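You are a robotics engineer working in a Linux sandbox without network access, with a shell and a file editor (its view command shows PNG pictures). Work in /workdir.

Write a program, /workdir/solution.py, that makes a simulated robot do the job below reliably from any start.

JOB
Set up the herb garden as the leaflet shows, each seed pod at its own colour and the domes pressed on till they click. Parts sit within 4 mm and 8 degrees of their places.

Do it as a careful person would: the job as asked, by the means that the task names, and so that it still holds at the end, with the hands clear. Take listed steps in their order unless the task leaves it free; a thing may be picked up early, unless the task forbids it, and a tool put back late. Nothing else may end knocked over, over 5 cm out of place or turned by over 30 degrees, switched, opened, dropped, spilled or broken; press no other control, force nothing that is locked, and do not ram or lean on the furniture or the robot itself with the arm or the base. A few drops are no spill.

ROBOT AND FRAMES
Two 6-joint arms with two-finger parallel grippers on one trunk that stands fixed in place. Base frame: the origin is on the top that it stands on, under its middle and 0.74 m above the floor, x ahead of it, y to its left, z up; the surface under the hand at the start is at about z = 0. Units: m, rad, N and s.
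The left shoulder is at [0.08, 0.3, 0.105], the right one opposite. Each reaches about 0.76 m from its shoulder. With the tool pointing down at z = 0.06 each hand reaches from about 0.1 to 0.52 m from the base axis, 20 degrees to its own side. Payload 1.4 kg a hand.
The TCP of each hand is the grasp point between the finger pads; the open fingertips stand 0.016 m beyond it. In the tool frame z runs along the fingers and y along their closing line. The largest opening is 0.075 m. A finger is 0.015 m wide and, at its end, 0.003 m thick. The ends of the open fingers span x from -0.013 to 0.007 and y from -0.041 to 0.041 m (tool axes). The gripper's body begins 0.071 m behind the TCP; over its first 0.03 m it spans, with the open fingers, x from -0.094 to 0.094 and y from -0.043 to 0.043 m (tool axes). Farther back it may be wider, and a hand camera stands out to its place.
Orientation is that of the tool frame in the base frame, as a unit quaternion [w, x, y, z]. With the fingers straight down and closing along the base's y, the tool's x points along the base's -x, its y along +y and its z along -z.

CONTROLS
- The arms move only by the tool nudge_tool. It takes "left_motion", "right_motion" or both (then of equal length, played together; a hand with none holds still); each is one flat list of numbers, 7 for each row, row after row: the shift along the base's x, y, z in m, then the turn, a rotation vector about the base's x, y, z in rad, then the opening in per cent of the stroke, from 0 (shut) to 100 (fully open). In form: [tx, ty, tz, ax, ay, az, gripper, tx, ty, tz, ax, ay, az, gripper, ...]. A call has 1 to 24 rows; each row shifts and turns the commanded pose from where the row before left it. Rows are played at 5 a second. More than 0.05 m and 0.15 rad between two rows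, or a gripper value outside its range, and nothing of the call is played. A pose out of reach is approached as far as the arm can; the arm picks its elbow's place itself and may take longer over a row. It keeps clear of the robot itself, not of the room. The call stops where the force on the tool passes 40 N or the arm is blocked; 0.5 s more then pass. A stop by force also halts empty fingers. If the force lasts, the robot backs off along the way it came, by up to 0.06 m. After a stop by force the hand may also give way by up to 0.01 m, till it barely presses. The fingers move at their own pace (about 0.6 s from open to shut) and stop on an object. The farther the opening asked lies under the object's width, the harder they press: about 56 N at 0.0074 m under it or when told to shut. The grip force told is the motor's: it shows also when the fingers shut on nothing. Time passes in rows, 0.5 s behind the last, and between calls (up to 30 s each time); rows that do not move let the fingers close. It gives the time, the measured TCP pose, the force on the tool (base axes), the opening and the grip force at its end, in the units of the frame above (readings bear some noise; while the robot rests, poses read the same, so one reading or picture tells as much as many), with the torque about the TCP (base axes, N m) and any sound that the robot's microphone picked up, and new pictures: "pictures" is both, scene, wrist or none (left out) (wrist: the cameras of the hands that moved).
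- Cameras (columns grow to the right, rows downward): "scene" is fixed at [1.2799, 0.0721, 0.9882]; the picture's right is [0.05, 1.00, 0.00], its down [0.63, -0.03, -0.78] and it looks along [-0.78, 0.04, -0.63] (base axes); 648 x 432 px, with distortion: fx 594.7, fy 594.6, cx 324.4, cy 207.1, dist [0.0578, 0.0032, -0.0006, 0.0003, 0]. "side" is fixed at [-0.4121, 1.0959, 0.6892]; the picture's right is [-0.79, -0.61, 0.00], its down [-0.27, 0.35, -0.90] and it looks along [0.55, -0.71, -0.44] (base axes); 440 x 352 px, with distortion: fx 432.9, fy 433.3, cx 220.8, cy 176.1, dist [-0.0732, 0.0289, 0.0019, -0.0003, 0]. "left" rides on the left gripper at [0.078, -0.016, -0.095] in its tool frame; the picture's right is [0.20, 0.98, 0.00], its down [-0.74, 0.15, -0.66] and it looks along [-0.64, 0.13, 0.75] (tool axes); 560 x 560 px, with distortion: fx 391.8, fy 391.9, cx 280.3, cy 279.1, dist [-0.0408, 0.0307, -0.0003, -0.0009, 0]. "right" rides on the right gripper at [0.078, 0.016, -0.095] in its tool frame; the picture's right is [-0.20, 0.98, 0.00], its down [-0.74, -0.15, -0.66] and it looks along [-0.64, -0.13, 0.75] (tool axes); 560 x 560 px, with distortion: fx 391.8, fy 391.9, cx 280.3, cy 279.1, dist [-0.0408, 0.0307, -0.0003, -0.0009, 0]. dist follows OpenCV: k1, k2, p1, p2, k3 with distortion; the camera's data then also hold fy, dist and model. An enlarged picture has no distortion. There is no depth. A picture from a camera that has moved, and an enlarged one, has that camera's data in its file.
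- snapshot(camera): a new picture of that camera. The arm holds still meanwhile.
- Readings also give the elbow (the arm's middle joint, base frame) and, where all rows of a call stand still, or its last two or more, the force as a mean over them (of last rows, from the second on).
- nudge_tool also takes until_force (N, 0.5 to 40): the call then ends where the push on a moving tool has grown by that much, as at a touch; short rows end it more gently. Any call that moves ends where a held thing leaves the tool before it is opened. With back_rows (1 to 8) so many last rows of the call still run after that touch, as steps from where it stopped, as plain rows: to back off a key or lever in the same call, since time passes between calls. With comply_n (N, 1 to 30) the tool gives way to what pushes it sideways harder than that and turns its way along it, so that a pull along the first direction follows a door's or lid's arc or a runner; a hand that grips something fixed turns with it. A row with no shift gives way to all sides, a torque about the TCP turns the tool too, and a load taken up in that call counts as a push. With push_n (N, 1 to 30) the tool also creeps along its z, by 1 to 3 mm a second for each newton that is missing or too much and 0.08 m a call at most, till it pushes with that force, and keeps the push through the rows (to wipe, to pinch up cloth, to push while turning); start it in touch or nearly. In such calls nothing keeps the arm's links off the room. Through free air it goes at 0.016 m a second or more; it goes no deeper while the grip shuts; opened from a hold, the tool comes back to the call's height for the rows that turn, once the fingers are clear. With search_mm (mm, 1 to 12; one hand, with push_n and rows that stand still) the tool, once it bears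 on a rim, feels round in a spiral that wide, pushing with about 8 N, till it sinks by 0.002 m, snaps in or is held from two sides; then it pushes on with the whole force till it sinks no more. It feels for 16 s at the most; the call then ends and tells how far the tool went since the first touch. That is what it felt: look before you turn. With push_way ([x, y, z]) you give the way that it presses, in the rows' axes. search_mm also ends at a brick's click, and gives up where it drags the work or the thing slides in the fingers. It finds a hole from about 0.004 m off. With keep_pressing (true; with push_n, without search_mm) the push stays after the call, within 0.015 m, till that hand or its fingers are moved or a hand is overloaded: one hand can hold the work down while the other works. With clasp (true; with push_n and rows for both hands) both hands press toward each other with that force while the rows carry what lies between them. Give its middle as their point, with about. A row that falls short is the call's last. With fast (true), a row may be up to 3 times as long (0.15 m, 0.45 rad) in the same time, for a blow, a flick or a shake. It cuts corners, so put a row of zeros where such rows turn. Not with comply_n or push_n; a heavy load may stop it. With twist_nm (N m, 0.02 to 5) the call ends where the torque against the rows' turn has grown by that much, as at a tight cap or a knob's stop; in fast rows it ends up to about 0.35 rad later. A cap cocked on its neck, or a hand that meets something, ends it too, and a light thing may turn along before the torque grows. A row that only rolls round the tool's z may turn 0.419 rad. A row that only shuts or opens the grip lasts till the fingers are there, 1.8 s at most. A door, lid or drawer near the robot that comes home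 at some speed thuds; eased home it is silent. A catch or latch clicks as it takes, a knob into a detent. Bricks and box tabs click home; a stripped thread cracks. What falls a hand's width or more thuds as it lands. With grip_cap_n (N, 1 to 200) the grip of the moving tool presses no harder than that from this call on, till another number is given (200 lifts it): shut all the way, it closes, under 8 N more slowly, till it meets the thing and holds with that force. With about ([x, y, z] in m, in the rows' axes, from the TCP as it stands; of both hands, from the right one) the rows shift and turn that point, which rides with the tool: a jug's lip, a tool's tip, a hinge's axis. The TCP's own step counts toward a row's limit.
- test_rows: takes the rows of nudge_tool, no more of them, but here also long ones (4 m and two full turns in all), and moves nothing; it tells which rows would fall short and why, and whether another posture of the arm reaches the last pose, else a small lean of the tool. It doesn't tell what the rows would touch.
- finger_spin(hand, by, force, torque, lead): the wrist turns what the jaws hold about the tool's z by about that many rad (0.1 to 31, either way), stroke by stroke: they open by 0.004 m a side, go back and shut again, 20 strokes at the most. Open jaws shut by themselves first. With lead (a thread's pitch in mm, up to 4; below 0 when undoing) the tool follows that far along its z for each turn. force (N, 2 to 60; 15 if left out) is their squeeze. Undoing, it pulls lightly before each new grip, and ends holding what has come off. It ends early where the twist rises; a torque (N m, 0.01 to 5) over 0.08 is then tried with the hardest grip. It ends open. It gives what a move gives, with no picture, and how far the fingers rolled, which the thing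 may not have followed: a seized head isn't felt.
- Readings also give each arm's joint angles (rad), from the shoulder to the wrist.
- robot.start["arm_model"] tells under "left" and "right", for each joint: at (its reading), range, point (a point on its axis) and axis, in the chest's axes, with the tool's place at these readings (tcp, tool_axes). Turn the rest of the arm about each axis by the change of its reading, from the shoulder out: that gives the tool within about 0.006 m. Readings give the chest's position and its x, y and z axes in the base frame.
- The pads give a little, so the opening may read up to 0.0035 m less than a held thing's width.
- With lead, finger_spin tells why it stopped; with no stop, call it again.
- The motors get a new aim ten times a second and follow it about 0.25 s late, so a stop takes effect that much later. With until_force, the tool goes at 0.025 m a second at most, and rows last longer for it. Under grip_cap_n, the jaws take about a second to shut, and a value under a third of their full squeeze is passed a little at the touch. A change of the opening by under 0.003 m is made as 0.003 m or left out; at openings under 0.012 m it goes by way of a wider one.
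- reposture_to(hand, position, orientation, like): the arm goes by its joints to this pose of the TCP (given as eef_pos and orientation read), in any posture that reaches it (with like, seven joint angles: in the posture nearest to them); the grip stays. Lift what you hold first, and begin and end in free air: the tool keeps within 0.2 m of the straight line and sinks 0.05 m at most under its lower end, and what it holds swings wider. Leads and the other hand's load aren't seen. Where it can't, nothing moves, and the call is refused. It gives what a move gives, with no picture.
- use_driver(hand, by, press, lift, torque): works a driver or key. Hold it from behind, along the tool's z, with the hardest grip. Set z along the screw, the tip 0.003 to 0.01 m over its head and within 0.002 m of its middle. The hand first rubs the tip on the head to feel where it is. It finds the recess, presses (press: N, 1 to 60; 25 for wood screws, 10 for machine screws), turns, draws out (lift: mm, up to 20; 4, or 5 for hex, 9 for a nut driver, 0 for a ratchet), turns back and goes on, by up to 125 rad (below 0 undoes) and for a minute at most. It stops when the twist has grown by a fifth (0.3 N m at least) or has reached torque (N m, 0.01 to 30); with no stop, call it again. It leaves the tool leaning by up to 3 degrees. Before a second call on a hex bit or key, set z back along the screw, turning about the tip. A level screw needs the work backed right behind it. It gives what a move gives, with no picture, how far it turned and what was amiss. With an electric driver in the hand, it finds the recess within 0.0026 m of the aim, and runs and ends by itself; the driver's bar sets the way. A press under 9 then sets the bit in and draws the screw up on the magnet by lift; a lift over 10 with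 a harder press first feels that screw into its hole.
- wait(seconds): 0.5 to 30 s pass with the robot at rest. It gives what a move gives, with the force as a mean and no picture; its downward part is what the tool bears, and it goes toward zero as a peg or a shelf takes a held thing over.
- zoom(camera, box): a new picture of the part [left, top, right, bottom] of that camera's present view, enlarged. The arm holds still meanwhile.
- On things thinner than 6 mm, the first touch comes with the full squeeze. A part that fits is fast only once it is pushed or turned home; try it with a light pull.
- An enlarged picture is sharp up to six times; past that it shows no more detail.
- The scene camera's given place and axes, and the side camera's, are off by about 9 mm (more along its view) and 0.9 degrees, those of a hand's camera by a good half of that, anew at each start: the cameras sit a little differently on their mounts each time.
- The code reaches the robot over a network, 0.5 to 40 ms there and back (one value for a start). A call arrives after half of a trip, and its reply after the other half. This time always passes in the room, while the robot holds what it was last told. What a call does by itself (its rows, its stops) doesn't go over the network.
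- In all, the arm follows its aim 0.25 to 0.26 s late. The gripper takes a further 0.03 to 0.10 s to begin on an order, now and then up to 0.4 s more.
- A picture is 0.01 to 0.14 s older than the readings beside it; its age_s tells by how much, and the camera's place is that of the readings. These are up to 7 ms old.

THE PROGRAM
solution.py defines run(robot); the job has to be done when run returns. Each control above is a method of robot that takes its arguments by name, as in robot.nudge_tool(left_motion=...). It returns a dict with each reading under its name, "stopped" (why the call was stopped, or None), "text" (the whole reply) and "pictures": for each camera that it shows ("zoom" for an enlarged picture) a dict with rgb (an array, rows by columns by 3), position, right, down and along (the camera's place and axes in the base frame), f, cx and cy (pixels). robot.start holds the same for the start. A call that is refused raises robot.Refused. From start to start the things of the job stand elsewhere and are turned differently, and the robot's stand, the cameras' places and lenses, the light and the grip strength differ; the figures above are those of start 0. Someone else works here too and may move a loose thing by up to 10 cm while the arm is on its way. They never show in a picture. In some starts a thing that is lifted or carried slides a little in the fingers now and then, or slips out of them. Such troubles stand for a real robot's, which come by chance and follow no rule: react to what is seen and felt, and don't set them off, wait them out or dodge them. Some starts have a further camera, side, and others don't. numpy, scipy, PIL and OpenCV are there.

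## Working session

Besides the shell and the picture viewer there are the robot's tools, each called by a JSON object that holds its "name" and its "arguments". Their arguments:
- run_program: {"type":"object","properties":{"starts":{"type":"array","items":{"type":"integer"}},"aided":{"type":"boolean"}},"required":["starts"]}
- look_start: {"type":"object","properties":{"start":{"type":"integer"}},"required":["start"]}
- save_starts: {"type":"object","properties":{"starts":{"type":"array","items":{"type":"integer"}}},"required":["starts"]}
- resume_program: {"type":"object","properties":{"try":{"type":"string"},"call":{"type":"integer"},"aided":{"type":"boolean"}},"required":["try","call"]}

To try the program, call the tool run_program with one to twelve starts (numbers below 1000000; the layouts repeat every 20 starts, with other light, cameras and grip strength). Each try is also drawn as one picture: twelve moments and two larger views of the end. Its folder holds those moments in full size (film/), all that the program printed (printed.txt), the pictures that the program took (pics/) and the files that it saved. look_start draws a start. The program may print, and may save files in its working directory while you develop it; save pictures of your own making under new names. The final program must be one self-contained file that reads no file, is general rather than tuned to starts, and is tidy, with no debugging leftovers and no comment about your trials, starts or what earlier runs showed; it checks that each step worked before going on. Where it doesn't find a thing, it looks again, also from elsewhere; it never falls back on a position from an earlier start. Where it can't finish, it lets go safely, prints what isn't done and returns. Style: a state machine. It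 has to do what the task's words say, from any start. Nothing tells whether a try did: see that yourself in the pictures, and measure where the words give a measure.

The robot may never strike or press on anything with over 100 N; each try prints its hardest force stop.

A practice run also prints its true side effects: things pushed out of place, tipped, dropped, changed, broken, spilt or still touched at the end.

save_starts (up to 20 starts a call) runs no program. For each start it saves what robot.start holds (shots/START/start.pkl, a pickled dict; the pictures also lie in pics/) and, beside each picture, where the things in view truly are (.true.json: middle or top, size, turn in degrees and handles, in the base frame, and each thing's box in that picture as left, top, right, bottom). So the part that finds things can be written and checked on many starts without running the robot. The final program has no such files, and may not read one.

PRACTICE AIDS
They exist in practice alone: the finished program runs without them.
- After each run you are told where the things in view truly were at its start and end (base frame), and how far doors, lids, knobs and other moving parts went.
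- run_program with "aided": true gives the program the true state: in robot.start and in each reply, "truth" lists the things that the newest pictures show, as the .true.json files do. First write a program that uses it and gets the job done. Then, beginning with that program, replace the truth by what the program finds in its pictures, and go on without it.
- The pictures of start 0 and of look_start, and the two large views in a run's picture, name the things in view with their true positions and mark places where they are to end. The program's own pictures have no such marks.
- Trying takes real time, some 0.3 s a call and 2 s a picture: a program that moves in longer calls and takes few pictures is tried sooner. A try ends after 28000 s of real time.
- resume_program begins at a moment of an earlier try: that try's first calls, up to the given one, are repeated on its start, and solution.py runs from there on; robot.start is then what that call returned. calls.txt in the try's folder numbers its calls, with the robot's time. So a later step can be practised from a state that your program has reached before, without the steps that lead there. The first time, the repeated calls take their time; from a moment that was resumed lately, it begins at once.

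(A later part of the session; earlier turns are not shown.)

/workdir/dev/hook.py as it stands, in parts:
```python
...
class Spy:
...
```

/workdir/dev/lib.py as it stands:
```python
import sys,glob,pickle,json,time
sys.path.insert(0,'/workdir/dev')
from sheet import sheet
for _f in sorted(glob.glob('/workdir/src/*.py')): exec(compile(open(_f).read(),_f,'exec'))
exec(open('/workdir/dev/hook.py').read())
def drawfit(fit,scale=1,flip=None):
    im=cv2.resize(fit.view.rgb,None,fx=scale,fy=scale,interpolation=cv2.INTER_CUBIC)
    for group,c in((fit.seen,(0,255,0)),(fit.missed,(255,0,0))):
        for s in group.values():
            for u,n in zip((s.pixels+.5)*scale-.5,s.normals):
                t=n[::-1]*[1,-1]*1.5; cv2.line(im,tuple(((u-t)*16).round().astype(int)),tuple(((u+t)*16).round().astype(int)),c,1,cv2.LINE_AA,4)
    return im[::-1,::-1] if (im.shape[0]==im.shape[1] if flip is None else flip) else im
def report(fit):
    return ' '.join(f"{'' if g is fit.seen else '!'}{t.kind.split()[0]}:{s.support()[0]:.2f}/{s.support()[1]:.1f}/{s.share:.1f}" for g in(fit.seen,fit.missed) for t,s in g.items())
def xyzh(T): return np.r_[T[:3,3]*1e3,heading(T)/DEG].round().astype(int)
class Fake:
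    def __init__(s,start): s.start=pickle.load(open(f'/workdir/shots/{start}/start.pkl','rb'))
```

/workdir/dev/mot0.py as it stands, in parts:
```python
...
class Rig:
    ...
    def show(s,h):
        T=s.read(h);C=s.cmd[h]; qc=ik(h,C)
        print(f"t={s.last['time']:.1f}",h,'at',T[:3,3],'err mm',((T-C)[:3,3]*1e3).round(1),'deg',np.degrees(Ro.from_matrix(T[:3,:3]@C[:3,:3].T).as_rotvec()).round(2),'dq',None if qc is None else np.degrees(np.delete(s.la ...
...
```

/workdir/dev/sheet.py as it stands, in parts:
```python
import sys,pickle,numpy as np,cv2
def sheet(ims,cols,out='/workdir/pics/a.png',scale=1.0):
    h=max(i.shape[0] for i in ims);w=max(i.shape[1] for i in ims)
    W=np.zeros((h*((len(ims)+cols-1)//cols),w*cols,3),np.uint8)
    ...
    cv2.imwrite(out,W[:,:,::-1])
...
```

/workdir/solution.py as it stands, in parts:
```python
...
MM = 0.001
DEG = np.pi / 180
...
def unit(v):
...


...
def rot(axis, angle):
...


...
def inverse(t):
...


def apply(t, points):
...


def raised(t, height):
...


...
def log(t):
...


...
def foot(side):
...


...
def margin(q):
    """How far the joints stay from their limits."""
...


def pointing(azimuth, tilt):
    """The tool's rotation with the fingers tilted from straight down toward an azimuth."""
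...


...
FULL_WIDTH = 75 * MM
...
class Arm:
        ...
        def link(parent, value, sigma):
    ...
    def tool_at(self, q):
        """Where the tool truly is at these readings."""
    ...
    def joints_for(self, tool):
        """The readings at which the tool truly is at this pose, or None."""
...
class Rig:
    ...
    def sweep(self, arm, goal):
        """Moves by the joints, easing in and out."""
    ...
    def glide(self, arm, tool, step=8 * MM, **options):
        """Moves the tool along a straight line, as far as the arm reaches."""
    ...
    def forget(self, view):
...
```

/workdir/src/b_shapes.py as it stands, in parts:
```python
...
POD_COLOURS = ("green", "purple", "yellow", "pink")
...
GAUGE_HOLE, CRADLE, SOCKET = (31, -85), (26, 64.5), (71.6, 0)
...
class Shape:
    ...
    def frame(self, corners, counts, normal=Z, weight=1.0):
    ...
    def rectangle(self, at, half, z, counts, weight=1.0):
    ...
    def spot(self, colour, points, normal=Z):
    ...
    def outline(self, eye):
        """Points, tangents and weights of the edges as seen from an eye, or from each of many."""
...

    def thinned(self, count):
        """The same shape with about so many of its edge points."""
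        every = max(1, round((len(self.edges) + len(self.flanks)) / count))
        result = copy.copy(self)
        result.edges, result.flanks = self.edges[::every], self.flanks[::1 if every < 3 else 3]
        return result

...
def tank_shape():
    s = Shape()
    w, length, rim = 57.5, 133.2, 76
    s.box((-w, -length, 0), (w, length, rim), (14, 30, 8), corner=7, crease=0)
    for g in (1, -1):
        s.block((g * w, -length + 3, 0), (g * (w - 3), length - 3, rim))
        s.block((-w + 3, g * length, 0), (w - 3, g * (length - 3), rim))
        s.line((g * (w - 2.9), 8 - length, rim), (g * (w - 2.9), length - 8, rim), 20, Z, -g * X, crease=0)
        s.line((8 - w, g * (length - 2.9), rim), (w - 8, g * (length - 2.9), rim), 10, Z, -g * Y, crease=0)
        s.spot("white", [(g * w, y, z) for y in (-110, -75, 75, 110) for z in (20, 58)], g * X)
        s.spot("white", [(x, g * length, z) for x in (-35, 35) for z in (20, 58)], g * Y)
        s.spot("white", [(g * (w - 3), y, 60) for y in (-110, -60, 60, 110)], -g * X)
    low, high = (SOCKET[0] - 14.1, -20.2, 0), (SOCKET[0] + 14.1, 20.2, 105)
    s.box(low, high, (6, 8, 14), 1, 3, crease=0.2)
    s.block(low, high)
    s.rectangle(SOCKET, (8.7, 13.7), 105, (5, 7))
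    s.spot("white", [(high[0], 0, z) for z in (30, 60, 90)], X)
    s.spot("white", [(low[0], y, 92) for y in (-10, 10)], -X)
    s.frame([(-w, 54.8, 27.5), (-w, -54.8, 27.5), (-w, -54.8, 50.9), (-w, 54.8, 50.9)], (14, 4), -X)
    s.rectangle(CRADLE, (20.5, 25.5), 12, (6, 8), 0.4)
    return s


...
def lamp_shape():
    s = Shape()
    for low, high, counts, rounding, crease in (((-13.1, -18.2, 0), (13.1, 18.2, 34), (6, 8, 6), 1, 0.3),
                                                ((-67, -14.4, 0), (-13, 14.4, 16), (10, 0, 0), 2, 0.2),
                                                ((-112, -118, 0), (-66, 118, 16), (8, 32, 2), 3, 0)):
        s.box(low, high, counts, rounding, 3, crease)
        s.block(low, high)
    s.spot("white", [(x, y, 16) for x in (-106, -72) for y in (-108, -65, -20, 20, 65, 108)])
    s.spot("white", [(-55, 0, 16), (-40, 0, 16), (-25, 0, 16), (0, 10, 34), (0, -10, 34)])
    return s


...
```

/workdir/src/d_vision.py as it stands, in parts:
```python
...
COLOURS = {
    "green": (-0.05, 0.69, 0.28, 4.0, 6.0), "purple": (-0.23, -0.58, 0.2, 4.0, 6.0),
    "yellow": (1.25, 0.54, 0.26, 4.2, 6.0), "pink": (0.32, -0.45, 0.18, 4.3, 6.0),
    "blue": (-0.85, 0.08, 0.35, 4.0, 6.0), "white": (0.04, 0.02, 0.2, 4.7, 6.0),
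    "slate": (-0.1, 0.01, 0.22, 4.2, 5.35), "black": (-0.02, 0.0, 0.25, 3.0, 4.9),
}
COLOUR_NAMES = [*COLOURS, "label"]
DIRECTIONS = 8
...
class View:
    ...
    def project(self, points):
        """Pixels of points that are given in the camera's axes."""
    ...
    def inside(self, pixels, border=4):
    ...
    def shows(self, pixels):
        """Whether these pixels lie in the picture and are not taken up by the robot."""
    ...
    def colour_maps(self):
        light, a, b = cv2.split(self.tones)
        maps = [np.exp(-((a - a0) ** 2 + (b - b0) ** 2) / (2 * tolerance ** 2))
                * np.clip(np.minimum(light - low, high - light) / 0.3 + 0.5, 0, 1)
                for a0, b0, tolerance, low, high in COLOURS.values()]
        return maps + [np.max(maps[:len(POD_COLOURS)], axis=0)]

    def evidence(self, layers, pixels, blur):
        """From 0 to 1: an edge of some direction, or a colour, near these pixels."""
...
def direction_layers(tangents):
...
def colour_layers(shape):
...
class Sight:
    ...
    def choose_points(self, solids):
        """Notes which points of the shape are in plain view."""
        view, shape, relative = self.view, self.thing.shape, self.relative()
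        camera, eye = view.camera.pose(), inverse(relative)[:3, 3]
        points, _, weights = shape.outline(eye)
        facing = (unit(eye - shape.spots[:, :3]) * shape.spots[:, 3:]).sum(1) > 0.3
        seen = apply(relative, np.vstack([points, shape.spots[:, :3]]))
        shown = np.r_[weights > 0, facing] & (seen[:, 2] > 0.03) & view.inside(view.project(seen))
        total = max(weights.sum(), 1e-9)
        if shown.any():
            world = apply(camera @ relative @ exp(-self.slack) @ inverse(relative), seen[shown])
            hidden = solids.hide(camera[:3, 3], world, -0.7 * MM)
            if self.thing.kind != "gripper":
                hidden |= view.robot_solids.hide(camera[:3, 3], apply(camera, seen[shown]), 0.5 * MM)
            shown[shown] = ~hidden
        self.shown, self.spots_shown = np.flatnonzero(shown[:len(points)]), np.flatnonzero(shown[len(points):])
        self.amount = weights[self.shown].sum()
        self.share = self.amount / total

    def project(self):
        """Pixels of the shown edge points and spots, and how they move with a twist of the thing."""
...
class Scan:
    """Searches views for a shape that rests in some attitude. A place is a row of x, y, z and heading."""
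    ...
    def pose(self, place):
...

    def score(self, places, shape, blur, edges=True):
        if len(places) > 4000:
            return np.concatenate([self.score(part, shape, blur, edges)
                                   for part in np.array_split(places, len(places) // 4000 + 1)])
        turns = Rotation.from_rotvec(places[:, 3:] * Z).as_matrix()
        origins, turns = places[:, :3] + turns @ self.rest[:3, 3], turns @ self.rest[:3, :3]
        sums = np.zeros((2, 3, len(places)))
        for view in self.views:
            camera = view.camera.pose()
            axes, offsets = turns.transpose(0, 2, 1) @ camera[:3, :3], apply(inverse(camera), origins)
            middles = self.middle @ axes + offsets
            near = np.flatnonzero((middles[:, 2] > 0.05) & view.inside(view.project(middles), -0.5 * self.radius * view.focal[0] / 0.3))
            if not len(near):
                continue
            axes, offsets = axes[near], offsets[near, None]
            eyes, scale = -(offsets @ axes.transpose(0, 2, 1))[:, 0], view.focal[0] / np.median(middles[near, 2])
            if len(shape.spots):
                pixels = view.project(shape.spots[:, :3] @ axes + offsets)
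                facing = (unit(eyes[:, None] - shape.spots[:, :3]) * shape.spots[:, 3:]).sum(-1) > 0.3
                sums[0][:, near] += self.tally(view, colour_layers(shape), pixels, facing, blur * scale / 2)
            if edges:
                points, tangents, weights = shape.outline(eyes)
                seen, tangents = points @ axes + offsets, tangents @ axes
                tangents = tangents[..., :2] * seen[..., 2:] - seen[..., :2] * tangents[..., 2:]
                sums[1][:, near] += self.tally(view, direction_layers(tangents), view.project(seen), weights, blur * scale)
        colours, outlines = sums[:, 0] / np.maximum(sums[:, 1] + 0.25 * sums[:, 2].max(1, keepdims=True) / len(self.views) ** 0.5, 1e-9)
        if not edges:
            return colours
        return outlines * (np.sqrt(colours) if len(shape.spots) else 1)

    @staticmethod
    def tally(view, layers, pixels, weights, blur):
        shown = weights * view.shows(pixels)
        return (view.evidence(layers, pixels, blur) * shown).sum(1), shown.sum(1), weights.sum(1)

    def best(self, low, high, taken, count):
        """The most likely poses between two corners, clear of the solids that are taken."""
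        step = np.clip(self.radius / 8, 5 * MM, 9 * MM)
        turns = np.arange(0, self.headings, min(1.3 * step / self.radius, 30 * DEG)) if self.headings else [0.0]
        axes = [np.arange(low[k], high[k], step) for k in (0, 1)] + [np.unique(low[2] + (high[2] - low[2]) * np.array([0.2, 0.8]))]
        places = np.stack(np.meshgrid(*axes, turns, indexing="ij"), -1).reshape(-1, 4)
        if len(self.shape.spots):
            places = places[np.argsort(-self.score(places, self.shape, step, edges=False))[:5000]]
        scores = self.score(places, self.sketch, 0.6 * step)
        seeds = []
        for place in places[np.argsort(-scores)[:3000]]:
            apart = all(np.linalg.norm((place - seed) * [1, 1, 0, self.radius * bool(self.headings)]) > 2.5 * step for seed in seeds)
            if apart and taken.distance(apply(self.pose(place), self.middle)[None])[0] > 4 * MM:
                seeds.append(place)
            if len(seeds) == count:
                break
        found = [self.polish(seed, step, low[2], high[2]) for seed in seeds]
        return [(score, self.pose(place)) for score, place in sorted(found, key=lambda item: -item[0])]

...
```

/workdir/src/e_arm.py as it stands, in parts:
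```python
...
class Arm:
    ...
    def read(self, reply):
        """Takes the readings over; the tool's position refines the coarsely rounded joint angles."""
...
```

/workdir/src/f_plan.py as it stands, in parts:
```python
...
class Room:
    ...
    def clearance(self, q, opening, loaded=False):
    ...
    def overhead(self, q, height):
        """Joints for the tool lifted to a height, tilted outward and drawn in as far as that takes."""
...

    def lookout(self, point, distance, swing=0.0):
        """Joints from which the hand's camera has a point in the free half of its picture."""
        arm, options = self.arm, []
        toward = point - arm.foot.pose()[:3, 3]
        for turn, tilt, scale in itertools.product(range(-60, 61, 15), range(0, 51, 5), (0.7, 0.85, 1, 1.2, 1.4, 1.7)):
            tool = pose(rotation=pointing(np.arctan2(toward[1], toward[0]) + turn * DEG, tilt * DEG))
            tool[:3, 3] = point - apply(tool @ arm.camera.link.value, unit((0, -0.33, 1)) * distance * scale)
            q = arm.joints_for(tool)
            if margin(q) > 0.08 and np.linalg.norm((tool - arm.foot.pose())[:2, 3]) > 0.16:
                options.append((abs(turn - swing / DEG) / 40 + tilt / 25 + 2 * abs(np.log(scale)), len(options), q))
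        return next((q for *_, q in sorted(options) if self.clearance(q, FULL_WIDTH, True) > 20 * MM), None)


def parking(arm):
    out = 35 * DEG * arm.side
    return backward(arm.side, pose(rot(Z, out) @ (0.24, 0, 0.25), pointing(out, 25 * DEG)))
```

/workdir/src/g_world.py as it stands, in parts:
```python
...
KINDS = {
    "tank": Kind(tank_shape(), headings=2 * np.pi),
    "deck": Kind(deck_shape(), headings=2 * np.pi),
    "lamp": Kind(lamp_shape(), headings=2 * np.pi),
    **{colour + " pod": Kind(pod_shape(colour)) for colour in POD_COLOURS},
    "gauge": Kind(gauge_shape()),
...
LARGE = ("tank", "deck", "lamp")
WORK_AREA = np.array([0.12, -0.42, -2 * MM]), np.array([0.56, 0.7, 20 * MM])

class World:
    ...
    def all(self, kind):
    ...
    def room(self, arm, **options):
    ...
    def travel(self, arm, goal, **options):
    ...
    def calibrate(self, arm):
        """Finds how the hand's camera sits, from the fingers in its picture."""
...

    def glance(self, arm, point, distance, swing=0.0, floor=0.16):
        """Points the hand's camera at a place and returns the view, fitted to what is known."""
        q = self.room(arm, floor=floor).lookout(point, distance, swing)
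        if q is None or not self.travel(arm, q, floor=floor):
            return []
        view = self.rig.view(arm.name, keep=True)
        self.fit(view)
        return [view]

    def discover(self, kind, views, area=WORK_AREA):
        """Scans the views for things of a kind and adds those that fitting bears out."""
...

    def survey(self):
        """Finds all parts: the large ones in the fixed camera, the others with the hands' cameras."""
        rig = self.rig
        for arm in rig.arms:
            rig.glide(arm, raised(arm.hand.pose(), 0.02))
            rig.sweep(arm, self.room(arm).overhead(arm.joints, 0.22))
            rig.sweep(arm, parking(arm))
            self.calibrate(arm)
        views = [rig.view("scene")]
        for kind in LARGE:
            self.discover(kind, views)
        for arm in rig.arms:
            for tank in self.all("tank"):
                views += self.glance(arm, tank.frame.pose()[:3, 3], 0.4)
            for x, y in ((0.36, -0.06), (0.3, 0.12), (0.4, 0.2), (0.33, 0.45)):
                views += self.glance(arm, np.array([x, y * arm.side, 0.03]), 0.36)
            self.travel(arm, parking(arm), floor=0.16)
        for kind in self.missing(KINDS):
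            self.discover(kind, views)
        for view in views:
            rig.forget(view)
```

View /workdir/start0/pics/000_scene.png

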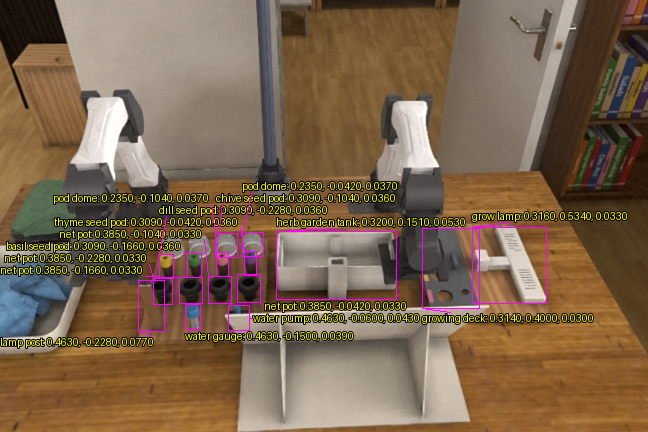

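View /workdir/start0/pics/000_side.png

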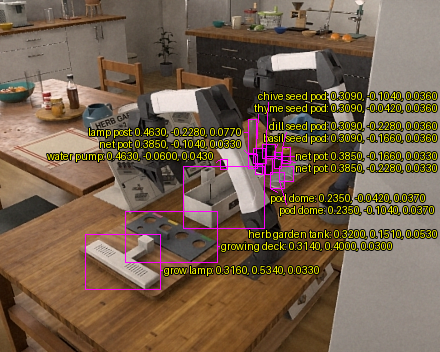

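```bash
cd /workdir && ls runs runs/009_start4 shots/0 shots/0/pics; cat shots/0/pics/*scene*.true.json | head -c 3500; python -c "
import pickle
for s in range(20):
    d=pickle.load(open(f'shots/{s}/start.pkl','rb')); print(s,list(d['pictures']),[round(float(v),2) for v in d['pictures']['scene']['position']], round(float(d['pictures']['scene']['f'])), d['pictures']['scene']['rgb'].shape)
"
```

```text
runs:
002_start13
003_start11
004_start11
005_start11
006_start1
006_start6
007_start2
007_start5
008_start5
009_start10
009_start4

runs/009_start4:
calls.txt
film
film.png
pics
printed.txt
s1.pkl
s2.pkl
solution.py

shots/0:
pics
start.pkl

shots/0/pics:
000_left.json
000_left.png
000_left.true.json
000_right.json
000_right.png
000_right.true.json
000_scene.json
000_scene.png
000_scene.true.json
000_side.json
000_side.png
000_side.true.json
{"time_s": 0.0, "things": [{"name": "herb garden tank", "centre": [0.32, 0.151, 0.053], "size": [0.266, 0.143, 0.105], "yaw": -92.0, "tilt": 0, "foot_top_z": [0.0, 0.105], "box": [276, 231, 396, 299]}, {"name": "water pump", "centre": [0.463, -0.06, 0.043], "size": [0.04, 0.03, 0.054], "yaw": -90.0, "tilt": 0, "foot_top_z": [0.016, 0.07], "box": [228, 305, 249, 330]}, {"name": "growing deck", "centre": [0.314, 0.4, 0.03], "size": [0.257, 0.106, 0.028], "yaw": -1.0, "tilt": 0, "foot_top_z": [0.016, 0.044], "box": [422, 228, 479, 308]}, {"name": "water gauge", "centre": [0.463, -0.15, 0.039], "size": [0.025, 0.025, 0.069], "yaw": -90.0, "tilt": 0, "foot_top_z": [0.004, 0.073], "box": [185, 304, 200, 329]}, {"name": "net pot", "centre": [0.385, -0.042, 0.033], "size": [0.048, 0.046, 0.058], "yaw": -90.0, "tilt": 0, "foot_top_z": [0.004, 0.062], "box": [237, 274, 260, 302]}, {"name": "basil seed pod", "centre": [0.309, -0.166, 0.036], "size":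 [0.024, 0.023, 0.064], "yaw": -90.0, "tilt": 0, "foot_top_z": [0.004, 0.068], "box": [187, 253, 201, 277]}, {"name": "net pot", "centre": [0.385, -0.104, 0.033], "size": [0.048, 0.046, 0.058], "yaw": -90.0, "tilt": 0, "foot_top_z": [0.004, 0.062], "box": [208, 276, 231, 303]}, {"name": "thyme seed pod", "centre": [0.309, -0.042, 0.036], "size": [0.024, 0.023, 0.064], "yaw": -90.0, "tilt": 0, "foot_top_z": [0.004, 0.068], "box": [244, 251, 256, 275]}, {"name": "net pot", "centre": [0.385, -0.166, 0.033], "size": [0.048, 0.046, 0.058], "yaw": -90.0, "tilt": 0, "foot_top_z": [0.004, 0.062], "box": [179, 277, 202, 303]}, {"name": "dill seed pod", "centre": [0.309, -0.228, 0.036], "size": [0.024, 0.023, 0.064], "yaw": -90.0, "tilt": 0, "foot_top_z": [0.004, 0.068], "box": [159, 254, 173, 278]}, {"name": "net pot", "centre": [0.385, -0.228, 0.033], "size": [0.048, 0.046, 0.058], "yaw": -90.0, "tilt": 0, "foot_top_z": [0.004, 0.062], "box": [153, 278, 172, 304]}, {"name": "chive seed pod", "centre": [0.309, -0.104, 0.036], "size": [0.024, 0.023, 0.064], "yaw": -90.0, "tilt": 0, "foot_top_z": [0.004, 0.068], "box": [216, 252, 228, 276]}, {"name": "lamp post", "centre": [0.463, -0.228, 0.077], "size": [0.024, 0.014, 0.145], "yaw": -90.0, "tilt": 0, "foot_top_z": [0.004, 0.149], "box": [138, 280, 164, 331]}, {"name": "grow lamp", "centre": [0.316, 0.534, 0.033], "size": [0.236, 0.125, 0.034], "yaw": 179.0, "tilt": 0, "foot_top_z": [0.016, 0.05], "box": [472, 227, 546, 303]}, {"name": "pod dome", "centre": [0.235, -0.042, 0.037], "size": [0.048, 0.048, 0.042], "yaw": -90.0, "tilt": 0, "foot_top_z": [0.016, 0.058], "box": [242, 232, 263, 256]}, {"name": "pod dome", "centre": [0.235, -0.104, 0.037], "size": [0.048, 0.048, 0.042], "yaw": -90.0, "tilt": 0, "foot_top_z": [0.016, 0.058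], "box": [215, 233, 237, 257]}]}0 ['scene', 'right', 'left', 'side'] [1.28, 0.07, 0.99] 595 (432, 648, 3)
1 ['scene', 'right', 'left', 'side'] [0.93, 0.39, 0.83] 530 (432, 648, 3)
2 ['scene', 'right', 'left', 'side'] [0.82, 0.46, 0.9] 538 (432, 648, 3)
3 ['scene', 'right', 'left', 'side'] [0.8, 0.5, 0.86] 530 (432, 648, 3)
4 ['scene', 'right', 'left', 'side'] [-0.06, 0.83, 1.21] 505 (432, 648, 3)
5 ['scene', 'right', 'left', 'side'] [0.89, 0.46, 0.82] 536 (432, 648, 3)
6 ['scene', 'right', 'left', 'side'] [0.85, 0.19, 0.92] 546 (432, 648, 3)
7 ['scene', 'right', 'left', 'side'] [1.03, 0.16, 0.77] 546 (432, 648, 3)
8 ['scene', 'right', 'left', 'side'] [0.88, 0.27, 0.92] 537 (432, 648, 3)
9 ['scene', 'right', 'left', 'side'] [1.01, 0.41, 0.69] 527 (432, 648, 3)
10 ['scene', 'right', 'left', 'side'] [1.05, 0.31, 0.72] 531 (432, 648, 3)
11 ['scene', 'right', 'left', 'side'] [0.96, 0.0, 0.83] 595 (432, 648, 3)
12 ['scene', 'right', 'left', 'side'] [0.93, 0.28, 0.84] 539 (432, 648, 3)
13 ['scene', 'right', 'left', 'side'] [-0.11, -0.28, 0.91] 595 (432, 648, 3)
14 ['scene', 'right', 'left', 'side'] [1.04, 0.14, 0.72] 565 (432, 648, 3)
15 ['scene', 'right', 'left', 'side'] [0.94, 0.38, 0.79] 533 (432, 648, 3)
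16 ['scene', 'right', 'left', 'side'] [0.98, 0.42, 0.75] 541 (432, 648, 3)
17 ['scene', 'right', 'left', 'side'] [1.03, 0.4, 0.71] 536 (432, 648, 3)
18 ['scene', 'right', 'left', 'side'] [1.08, 0.5, 1.16] 595 (432, 648, 3)
19 ['scene', 'right', 'left', 'side'] [0.91, 0.44, 0.84] 542 (432, 648, 3)
```

```bash
cd /workdir && cat > dev/t.py <<'E'
exec(open('/workdir/dev/lib.py').read())
w,views=pickle.load(open('runs/009_start4/s2.pkl','rb'))
sheet([v.rgb[::-1,::-1] for v in views[1:]],4,scale=0.7)
print(len(views))
for v in views: print(xyzh(v.camera.pose()), v.camera.pose()[:3,2])
E
python dev/t.py; cat runs/009_start4/printed.txt | tail -20
```

```text
8
[ -57  828 1208 -151] [ 0.3 -0.5 -0.8]
[182  99 292  43] [ 0.7 -0.6 -0.5]
[137 203 267  58] [ 0.8 -0.4 -0.5]
[219 223 268  80] [ 0.8 -0.1 -0.5]
[183 341 271 124] [ 0.7  0.5 -0.5]
[185 -90 294 137] [ 0.7  0.6 -0.4]
[ 136 -244  276  104] [ 0.9  0.1 -0.4]
[ 114 -296  274   56] [ 0.7 -0.6 -0.4]
tank 1 3.4
deck 1 1.8 [313 408  10  87]
lamp 1 1.5 [318 492  11 -93]
tank 8 15.0 [346 162   0  -1]
green pod 8 1.5 [ 317 -164    6    0]
purple pod 8 1.4 [317 -40   5   0]
yellow pod 8 1.1 [ 317 -226    6    0]
pink pod 8 1.4 [ 317 -102    5    0]
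gauge 8 1.2 [ 471 -147    4    0]
pump 8 8.6 [472 -57  15   1]
pot 8 3.9 [393 -39   4   0] [ 394 -102    4    0] [ 393 -164    4    0] [ 394 -226    4    0]
dome 8 3.5 [242 -38  18   0] [ 243 -102   17    0] [224 384  22   0] [ 243 -164   17    0]
post 8 22.5 [ 473 -226    5    0]
```

View /workdir/pics/a.png

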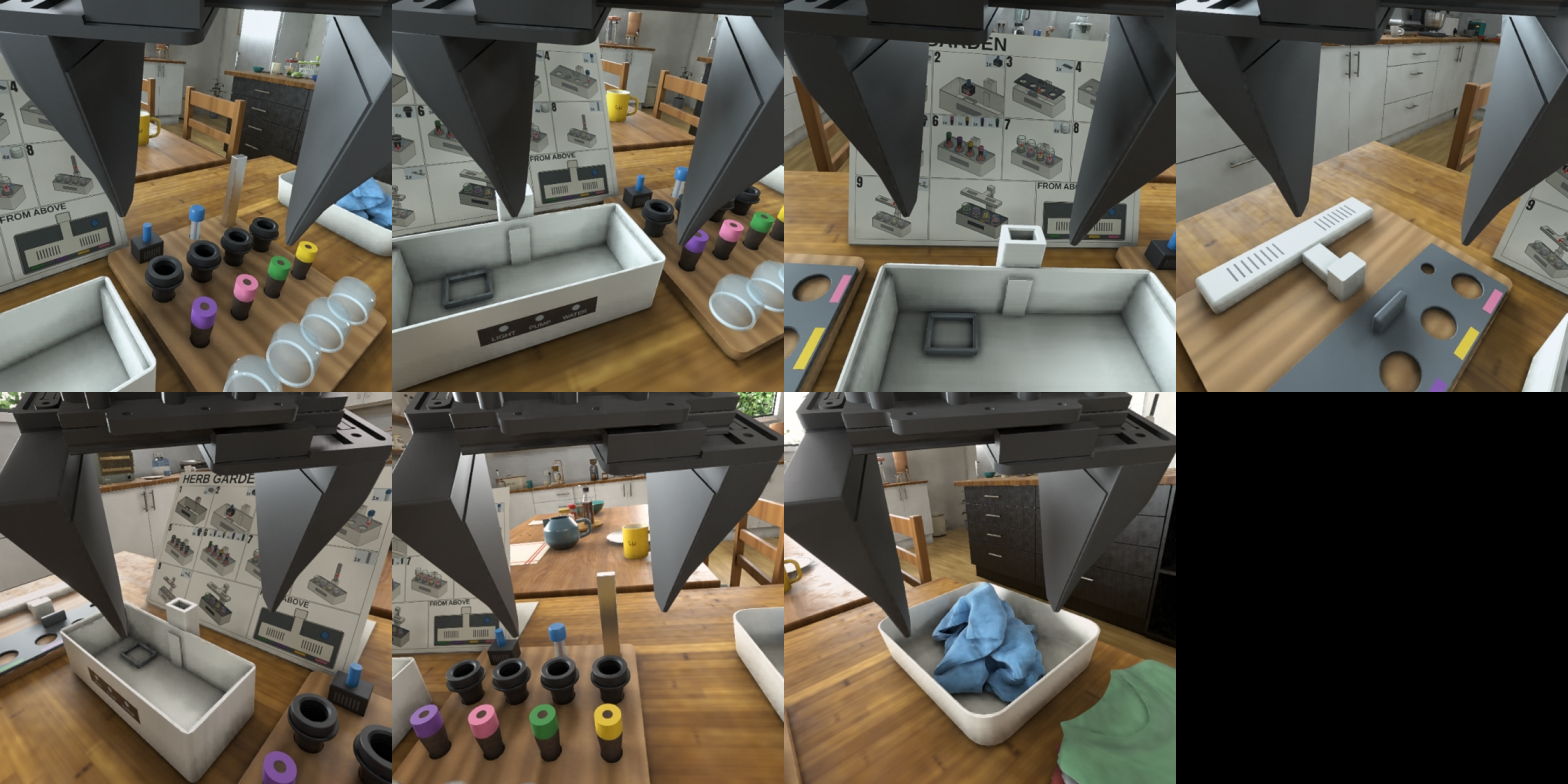

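```bash
cd /workdir && python - <<'E'
import re
def sub(f,a,b,n=1):
    s=open(f).read(); assert a in s,(f,a); open(f,'w').write(s.replace(a,b,n))
f='src/d_vision.py'
sub(f,'''COLOUR_NAMES = [*COLOURS, "label"]''','''COLOUR_NAMES = [*COLOURS, "label", "not white"]''')
sub(f,'''        return maps + [np.max(maps[:len(POD_COLOURS)], axis=0)]''','''        return maps + [np.max(maps[:len(POD_COLOURS)], axis=0), 1 - maps[COLOUR_NAMES.index("white")]]''')
s=open(f).read()
a=s.index('    def score(self, places'); b=s.index('    def best(self')
s=s[:a]+'''    def score(self, places, shape, blur, edges=True):
        """From 0 to 1 for each place. Every colour of the shape has to be there, and so has its outline."""
        if len(places) > 4000:
            parts = np.array_split(places, len(places) // 4000 + 1)
            return np.concatenate([self.score(part, shape, blur, edges) for part in parts])
        turns = Rotation.from_rotvec(places[:, 3:] * Z).as_matrix()
        origins, turns = places[:, :3] + turns @ self.rest[:3, 3], turns @ self.rest[:3, :3]
        layers = colour_layers(shape)
        groups = (layers[:, None] == np.unique(layers)).astype(np.float32)
        colours, outlines = np.zeros((2, len(places), groups.shape[1])), np.zeros((2, len(places)))
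        for view in self.views:
            camera = view.camera.pose()
            axes, offsets = turns.transpose(0, 2, 1) @ camera[:3, :3], apply(inverse(camera), origins)
            middles = self.middle @ axes + offsets
            border = -1.7 * self.radius * view.focal[0]
            near = np.flatnonzero((middles[:, 2] > 0.05) & view.inside(view.project(middles), border))
            if not len(near):
                continue
            axes, offsets = axes[near], offsets[near, None]
            eyes, scale = -(offsets @ axes.transpose(0, 2, 1))[:, 0], view.focal[0] / np.median(middles[near, 2])
            if len(layers):
                pixels = view.project(shape.spots[:, :3] @ axes + offsets)
                shown = shape.facing(eyes) & view.shows(pixels)
                colours[:, near] += np.array([view.evidence(layers, pixels, blur * scale / 2) * shown, shown]) @ groups
            if edges:
                points, tangents, weights = shape.outline(eyes)
                seen, tangents = points @ axes + offsets, tangents @ axes
                tangents = tangents[..., :2] * seen[..., 2:] - seen[..., :2] * tangents[..., 2:]
                pixels = view.project(seen)
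                shown = weights * view.shows(pixels) / np.maximum(weights.sum(1, keepdims=True), 1e-9)
                hits = view.evidence(direction_layers(tangents), pixels, blur * scale) * shown
                outlines[:, near] += hits.sum(1), shown.sum(1)
        tint = ((colours[0] + 0.3) / (colours[1] + 1)).prod(1)
        return outlines[0] / (outlines[1] + 0.3) * tint ** (0.5 / max(groups.shape[1], 1)) if edges else tint

'''+s[b:]
s=s.replace('''        facing = (unit(eye - shape.spots[:, :3]) * shape.spots[:, 3:]).sum(1) > 0.3
''','').replace('np.r_[weights > 0, facing]','np.r_[weights > 0, shape.facing(eye)]')
s=s.replace('step = np.clip(self.radius / 8, 5 * MM, 9 * MM)','step = np.clip(self.radius / 8, 6 * MM, 12 * MM)')
open(f,'w').write(s)
f='src/b_shapes.py'
sub(f,'''    def thinned(self''','''    def facing(self, eye):
        return (unit(eye[..., None, :] - self.spots[:, :3]) * self.spots[:, 3:]).sum(-1) > 0.3

    def thinned(self''')
sub(f,'''    s.rectangle(CRADLE''','''    s.spot("black", [(-w, y, 44) for y in (-48, -17, 17, 48)], -X)
    s.rectangle(CRADLE''')
sub(f,'''        s.spot("white", [(g * (w - 3), y, 60) for y in (-110, -60, 60, 110)], -g * X)
''','''        s.spot("white", [(g * (w - 3), y, 60) for y in (-110, 110)], -g * X)
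        s.spot("not white", [(g * (w + 22), y, 0) for y in (-110, -60, 60, 110)], unit(g * X + 0.4 * Z))
        s.spot("not white", [(x, g * (length + 22), 0) for x in (-35, 35)], unit(g * Y + 0.4 * Z))
''')
sub(f,'''for y in (-110, -75, 75, 110) for z in (20, 58)], g * X)''','''for y in (-110, 110) for z in (20, 58)], g * X)''')
sub(f,'''(0, 10, 34), (0, -10, 34)])
''','''(0, 10, 34), (0, -10, 34)])
    s.spot("not white", [(x, y, 0) for x in (-140, -38) for y in (-100, -50, 50, 100)])
''')
f='src/f_plan.py'
s=open(f).read()
a=s.index('    def lookout('); b=s.index('def parking')
s=s[:a]+'''    def lookout(self, point, distance, roll):
        """Joints from which the hand's camera looks down on a point, which lies in the free half of its picture."""
        arm, options = self.arm, []
        toward = point - arm.foot.pose()[:3, 3]
        grid = itertools.product((-20, 0, 20), range(0, 51, 5), range(-90, 91, 30), (0.7, 0.85, 1, 1.2, 1.4, 1.7))
        for turn, tilt, spin, scale in grid:
            rotation = pointing(np.arctan2(toward[1], toward[0]) + turn * DEG, tilt * DEG) @ rot(Z, spin * DEG)
            tool = pose(rotation=rotation)
            tool[:3, 3] = point - apply(tool @ arm.camera.link.value, unit((0, -0.33, 1)) * distance * scale)
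            q = arm.joints_for(tool)
            if margin(q) > 0.08 and np.linalg.norm((tool - arm.foot.pose())[:2, 3]) > 0.14:
                cost = abs(turn) / 80 + tilt / 25 + abs(spin - roll / DEG) / 60 + 2 * abs(np.log(scale))
                options.append((cost, len(options), q))
        return next((q for *_, q in sorted(options) if self.clearance(q, FULL_WIDTH, True) > 20 * MM), None)


'''+s[b:]
open(f,'w').write(s)
f='src/g_world.py'
s=open(f).read()
a=s.index('    def survey(self)')
s=s[:a]+'''    def survey(self):
        """Looks the table over from above with both hands and finds what things these views show."""
        rig, views = self.rig, []
        for arm in rig.arms:
            rig.glide(arm, raised(arm.hand.pose(), 0.02))
            rig.sweep(arm, self.room(arm).overhead(arm.joints, 0.22))
            rig.sweep(arm, parking(arm))
            self.calibrate(arm)
        for arm in rig.arms:
            for x, y, roll in ((0.33, 0.45, 90), (0.36, 0.2, 0), (0.3, 0.14, -90), (0.36, -0.06, -60)):
                views += self.glance(arm, np.array([x, y * arm.side, 0.03]), 0.36, roll * arm.side * DEG)
            self.travel(arm, parking(arm), floor=SURVEY_FLOOR)
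        for kind in KINDS:
            self.discover(kind, views)
        for view in views:
            rig.forget(view)
'''
s=s.replace('swing=0.0, floor=0.16','roll=0.0, floor=SURVEY_FLOOR').replace('distance, swing)','distance, roll)')
s=s.replace('WORK_AREA =','SURVEY_FLOOR = 0.16\nWORK_AREA =')
open(f,'w').write(s)
E
cat > dev/e5.py <<'E'
def run(robot):
    w = World(Spy(robot)); d = World.discover
    def disc(self, kind, views, *a):
        if not os.path.exists('s2.pkl'): pickle.dump((self, views), open('s2.pkl', 'wb'))
    World.discover = disc
    w.survey()
E
cat src/*.py dev/hook.py dev/e5.py > solution.py; python - <<'E'
exec(open('/workdir/dev/lib.py').read())
w=World(Fake(4))
for arm in w.rig.arms:
    arm.chain.joints=parking(arm)
for arm in w.rig.arms:
    for x, y, roll in ((0.33, 0.45, 90), (0.36, 0.2, 0), (0.3, 0.14, -90), (0.36, -0.06, -60)):
        t=time.time();q=w.room(arm,floor=.16).lookout(np.array([x,y*arm.side,.03]),.36,roll*arm.side*DEG)
        C=arm.tool_at(q)@arm.camera.link.value if q is not None else None
        print(arm.name,x,y,None if q is None else (q.round(2),C[:3,3]*1e3,C[:3,2]*10),round(time.time()-t,1))
E
```

```text
left 0.33 0.45 (array([-0.5, -0.3,  1.8,  1.4,  1.6, -1.5]), array([189.8, 504.6, 296.5]), array([ 5.9, -4. , -6.9])) 0.1
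left 0.36 0.2 (array([ 0.4, -0.2,  1.7,  1.4,  1.6,  0. ]), array([177.1, 235.9, 272.7]), array([ 8.2, -1.3, -5.6])) 0.1
left 0.3 0.14 (array([ 0.6, -0.3,  1.7,  1.4,  1.6,  1.5]), array([194.1,  71.4, 308.8]), array([ 4.1,  5. , -7.6])) 0.1
left 0.36 -0.06 (array([0.9, 0.1, 1.4, 1.3, 1.6, 1.1]), array([143.3,  -6.2, 312.4]), array([ 8. ,  0.1, -6. ])) 0.1
right 0.33 0.45 (array([-0.5, -0.3,  1.8,  1.4,  1.6, -1.5]), array([ 189.8, -504.6,  296.5]), array([ 5.9,  4. , -6.9])) 0.1
right 0.36 0.2 (array([ 0.4, -0.2,  1.7,  1.4,  1.6,  0. ]), array([ 177.1, -235.9,  272.7]), array([ 8.2,  1.3, -5.6])) 0.1
right 0.3 0.14 (array([ 0.6, -0.3,  1.7,  1.4,  1.6,  1.5]), array([194.1, -71.4, 308.8]), array([ 4.1, -5. , -7.6])) 0.1
right 0.36 -0.06 (array([0.9, 0.1, 1.4, 1.3, 1.6, 1.1]), array([143.3,   6.2, 312.4]), array([ 8. , -0.1, -6. ])) 0.1
```

{"name": "run_program", "arguments": {"starts": [24,30,37]}}

```text
start 24: the program ran to its end; ended at 64 s after 32 calls; force stops 0; side effects: none; picture: runs/010_start24/film.png
truly, at the start (base frame, m): herb garden tank middle [0.354, 0.159, 0.053], turned -91.0 degrees; water pump middle [0.463, -0.06, 0.043], turned -90.0 degrees; growing deck middle [0.321, 0.396, 0.03], turned -3.0 degrees; water gauge middle [0.463, -0.15, 0.039], turned -90.0 degrees; net pot middle [0.385, -0.042, 0.033], turned -90.0 degrees; basil seed pod middle [0.309, -0.166, 0.036], turned -90.0 degrees; net pot middle [0.385, -0.104, 0.033], turned -90.0 degrees; thyme seed pod middle [0.309, -0.042, 0.036], turned -90.0 degrees; net pot middle [0.385, -0.166, 0.033], turned -90.0 degrees; dill seed pod middle [0.309, -0.228, 0.036], turned -90.0 degrees; net pot middle [0.385, -0.228, 0.033], turned -90.0 degrees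; chive seed pod middle [0.309, -0.104, 0.036], turned -90.0 degrees; lamp post middle [0.463, -0.228, 0.077], turned -90.0 degrees; grow lamp middle [0.328, 0.53, 0.033], turned 177.0 degrees; pod dome middle [0.235, -0.042, 0.037], turned -90.0 degrees; pod dome middle [0.235, -0.104, 0.037], turned -90.0 degrees
truly, at the end (base frame, m): herb garden tank middle [0.354, 0.159, 0.053], turned -91.0 degrees; water pump middle [0.463, -0.06, 0.043], turned -90.0 degrees; growing deck middle [0.321, 0.396, 0.03], turned -3.0 degrees; water gauge middle [0.463, -0.15, 0.039], turned -90.0 degrees; net pot middle [0.385, -0.042, 0.033], turned -90.0 degrees; basil seed pod middle [0.309, -0.166, 0.036], turned -90.0 degrees; net pot middle [0.385, -0.104, 0.033], turned -90.0 degrees; thyme seed pod middle [0.309, -0.042, 0.036], turned -90.0 degrees; net pot middle [0.385, -0.166, 0.033], turned -90.0 degrees; dill seed pod middle [0.309, -0.228, 0.036], turned -90.0 degrees; net pot middle [0.385, -0.228, 0.033], turned -90.0 degrees; chive seed pod middle [0.309, -0.104, 0.036], turned -90.0 degrees; lamp post middle [0.463, -0.228, 0.077], turned -90.0 degrees; grow lamp middle [0.328, 0.53, 0.033], turned 177.0 degrees; pod dome middle [0.235, -0.042, 0.037], turned -90.0 degrees; pod dome middle [0.235, -0.104, 0.037], turned -90.0 degrees

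start 30: the program ran to its end; ended at 61 s after 30 calls; force stops 0; side effects: none; picture: runs/010_start30/film.png
truly, at the start (base frame, m): herb garden tank middle [0.353, 0.152, 0.053], turned -87.0 degrees; water pump middle [0.463, -0.06, 0.043], turned -90.0 degrees; growing deck middle [0.321, 0.406, 0.03], turned -4.0 degrees; water gauge middle [0.463, -0.15, 0.039], turned -90.0 degrees; net pot middle [0.385, -0.042, 0.033], turned -90.0 degrees; basil seed pod middle [0.309, -0.166, 0.036], turned -90.0 degrees; net pot middle [0.385, -0.104, 0.033], turned -90.0 degrees; thyme seed pod middle [0.309, -0.042, 0.036], turned -90.0 degrees; net pot middle [0.385, -0.166, 0.033], turned -90.0 degrees; dill seed pod middle [0.309, -0.228, 0.036], turned -90.0 degrees; net pot middle [0.385, -0.228, 0.033], turned -90.0 degrees; chive seed pod middle [0.309, -0.104, 0.036], turned -90.0 degrees; lamp post middle [0.463, -0.228, 0.077], turned -90.0 degrees; grow lamp middle [0.329, 0.54, 0.033], turned 176.0 degrees; pod dome middle [0.235, -0.042, 0.037], turned -90.0 degrees; pod dome middle [0.235, -0.104, 0.037], turned -90.0 degrees
truly, at the end (base frame, m): herb garden tank middle [0.353, 0.152, 0.053], turned -87.0 degrees; water pump middle [0.463, -0.06, 0.043], turned -90.0 degrees; growing deck middle [0.321, 0.406, 0.03], turned -4.0 degrees; water gauge middle [0.463, -0.15, 0.039], turned -90.0 degrees; net pot middle [0.385, -0.042, 0.033], turned -90.0 degrees; basil seed pod middle [0.309, -0.166, 0.036], turned -90.0 degrees; net pot middle [0.385, -0.104, 0.033], turned -90.0 degrees; thyme seed pod middle [0.309, -0.042, 0.036], turned -90.0 degrees; net pot middle [0.385, -0.166, 0.033], turned -90.0 degrees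; dill seed pod middle [0.309, -0.228, 0.036], turned -90.0 degrees; net pot middle [0.385, -0.228, 0.033], turned -90.0 degrees; chive seed pod middle [0.309, -0.104, 0.036], turned -90.0 degrees; lamp post middle [0.463, -0.228, 0.077], turned -90.0 degrees; grow lamp middle [0.329, 0.54, 0.033], turned 176.0 degrees; pod dome middle [0.235, -0.042, 0.037], turned -90.0 degrees; pod dome middle [0.235, -0.104, 0.037], turned -90.0 degrees

start 37: the program ran to its end; ended at 62 s after 31 calls; force stops 0; side effects: none; picture: runs/010_start37/film.png
truly, at the start (base frame, m): herb garden tank middle [0.361, 0.162, 0.053], turned -88.0 degrees; water pump middle [0.463, -0.06, 0.043], turned -90.0 degrees; growing deck middle [0.325, 0.398, 0.03], turned -1.0 degrees; water gauge middle [0.463, -0.15, 0.039], turned -90.0 degrees; net pot middle [0.385, -0.042, 0.033], turned -90.0 degrees; basil seed pod middle [0.309, -0.166, 0.036], turned -90.0 degrees; net pot middle [0.385, -0.104, 0.033], turned -90.0 degrees; thyme seed pod middle [0.309, -0.042, 0.036], turned -90.0 degrees; net pot middle [0.385, -0.166, 0.033], turned -90.0 degrees; dill seed pod middle [0.309, -0.228, 0.036], turned -90.0 degrees; net pot middle [0.385, -0.228, 0.033], turned -90.0 degrees; chive seed pod middle [0.309, -0.104, 0.036], turned -90.0 degrees; lamp post middle [0.463, -0.228, 0.077], turned -90.0 degrees; grow lamp middle [0.328, 0.533, 0.033], turned 179.0 degrees; pod dome middle [0.235, -0.042, 0.037], turned -90.0 degrees; pod dome middle [0.235, -0.104, 0.037], turned -90.0 degrees
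truly, at the end (base frame, m): herb garden tank middle [0.361, 0.162, 0.053], turned -88.0 degrees; water pump middle [0.463, -0.06, 0.043], turned -90.0 degrees; growing deck middle [0.325, 0.398, 0.03], turned -1.0 degrees; water gauge middle [0.463, -0.15, 0.039], turned -90.0 degrees; net pot middle [0.385, -0.042, 0.033], turned -90.0 degrees; basil seed pod middle [0.309, -0.166, 0.036], turned -90.0 degrees; net pot middle [0.385, -0.104, 0.033], turned -90.0 degrees; thyme seed pod middle [0.309, -0.042, 0.036], turned -90.0 degrees; net pot middle [0.385, -0.166, 0.033], turned -90.0 degrees; dill seed pod middle [0.309, -0.228, 0.036], turned -90.0 degrees; net pot middle [0.385, -0.228, 0.033], turned -90.0 degrees; chive seed pod middle [0.309, -0.104, 0.036], turned -90.0 degrees; lamp post middle [0.463, -0.228, 0.077], turned -90.0 degrees; grow lamp middle [0.328, 0.533, 0.033], turned 179.0 degrees; pod dome middle [0.235, -0.042, 0.037], turned -90.0 degrees; pod dome middle [0.235, -0.104, 0.037], turned -90.0 degrees
```

```bash
cd /workdir && cat > dev/t.py <<'E'
exec(open('/workdir/dev/lib.py').read())
ims=[]
for run in sys.argv[1:]:
    w,views=pickle.load(open(f'runs/{run}/s2.pkl','rb'))
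    ims+=[v.rgb[::-1,::-1] for v in views]
    B=Scan.best
    def best(s,*a):
        r=B(s,*a); print('   ',[round(x[0],2) for x in r[:7]],end=''); return r
    Scan.best=best
    for k in KINDS:
        t=time.time(); w.discover(k,views); print(k,round(time.time()-t,1),*[xyzh(t.frame.pose()) for t in w.all(k)])
    Scan.best=B
sheet(ims[:8],4,scale=0.6)
E
python dev/t.py 010_start24 010_start30 010_start37 | sed 's/np.float64//g; s/[()]//g'
```

```text
    [0.19, 0.18, 0.14, 0.14, 0.12, 0.12, 0.11]tank 10.5
    [0.33, 0.33, 0.33, 0.29, 0.28, 0.24, 0.17]deck 4.4 [316 391  13  87]
    [0.4, 0.2, 0.18, 0.18, 0.17, 0.16, 0.15]lamp 5.9 [321 476  15 -94]
    [0.42, 0.41, 0.41, 0.41, 0.39, 0.32, 0.09]green pod 0.9 [ 297 -176    2    0]
    [0.41, 0.41, 0.4, 0.39, 0.38, 0.31, 0.1]purple pod 1.0 [298 -50   3   0]
    [0.54, 0.54, 0.53, 0.51, 0.4, 0.08, 0.08]yellow pod 0.8 [ 298 -236    3    0]
    [0.6, 0.6, 0.6, 0.6, 0.42, 0.4, 0.07]pink pod 1.1 [ 298 -112    4    0]
    [0.37, 0.37, 0.26, 0.21, 0.2, 0.12, 0.11]gauge 1.2 [ 453 -161   -2    0]
    [0.48, 0.48, 0.48, 0.47, 0.45, 0.44, 0.33]pump 6.5 [456 -71   8   0]
    [0.49, 0.49, 0.45, 0.45, 0.44, 0.44, 0.41]pot 4.8 [ 376 -113    0    0] [ 375 -175   -1    0] [377 -51   0   0] [ 374 -238   -1    0]
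    [0.56, 0.54, 0.54, 0.54, 0.4, 0.4, 0.39]dome 3.0 [225 -49  15   0] [ 223 -173   16    0] [ 224 -111   17    0] [ 223 -235   14    0]
    [0.43, 0.43, 0.42, 0.42, 0.35, 0.33, 0.32]post 23.2 [ 453 -239   -1  179]
    [0.21, 0.21, 0.21, 0.17, 0.13, 0.13, 0.13]tank 11.7
    [0.22, 0.22, 0.22, 0.19, 0.18, 0.15, 0.15]deck 5.0
    [0.28, 0.17, 0.17, 0.16, 0.14, 0.13, 0.13]lamp 6.6
    [0.29, 0.29, 0.25, 0.25, 0.17, 0.14, 0.14]green pod 1.2
    [0.21, 0.21, 0.21, 0.21, 0.12, 0.08, 0.08]purple pod 1.0
    [0.34, 0.34, 0.34, 0.34, 0.24, 0.18, 0.08]yellow pod 1.0 [ 318 -221   -1    0]
    [0.28, 0.28, 0.22, 0.1, 0.1, 0.07, 0.06]pink pod 1.1
    [0.26, 0.2, 0.18, 0.17, 0.16, 0.1, 0.1]gauge 1.2
    [0.21, 0.2, 0.2, 0.19, 0.17, 0.16, 0.16]pump 6.7
    [0.29, 0.29, 0.28, 0.25, 0.24, 0.2, 0.19]pot 4.9
    [0.55, 0.45, 0.44, 0.39, 0.29, 0.28, 0.28]dome 3.5 [ 241 -158   13    0] [ 241 -221   11    0] [241 -97  13   0] [241 -35  14   0]
    [0.31, 0.31, 0.3, 0.29, 0.29, 0.29, 0.29]post 25.7 [472 -46  -2   0]
    [0.21, 0.21, 0.21, 0.16, 0.16, 0.15, 0.14]tank 11.2
    [0.28, 0.28, 0.23, 0.21, 0.14, 0.11, 0.11]deck 5.3
    [0.31, 0.19, 0.19, 0.18, 0.17, 0.17, 0.16]lamp 6.4 [320 468  15 -92]
    [0.44, 0.44, 0.44, 0.42, 0.42, 0.19, 0.12]green pod 1.1 [ 307 -158    2    0]
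    [0.54, 0.53, 0.53, 0.52, 0.47, 0.45, 0.12]purple pod 1.1 [307 -34   5   0]
    [0.51, 0.51, 0.51, 0.5, 0.5, 0.48, 0.12]yellow pod 0.9 [ 308 -220    4    0]
    [0.58, 0.58, 0.58, 0.58, 0.58, 0.5, 0.12]pink pod 1.2 [307 -96   5   0]
    [0.45, 0.41, 0.25, 0.19, 0.14, 0.11, 0.1]gauge 1.3 [ 461 -142    4    0]
    [0.41, 0.41, 0.4, 0.4, 0.35, 0.34, 0.27]pump 6.7 [461 -52  15   1]
    [0.47, 0.47, 0.47, 0.47, 0.46, 0.46, 0.46]pot 4.9 [ 384 -159    3    0] [382 -36   4   0] [383 -97   4   0] [ 385 -221    3    0]
    [0.57, 0.56, 0.55, 0.53, 0.38, 0.35, 0.35]dome 3.3 [231 -37  18   0] [233 -99  17   0] [ 233 -161   18    0] [ 234 -225   13    0]
    [0.43, 0.42, 0.37, 0.36, 0.33, 0.33, 0.32]post 23.7 [ 463 -221    3   -1]
```

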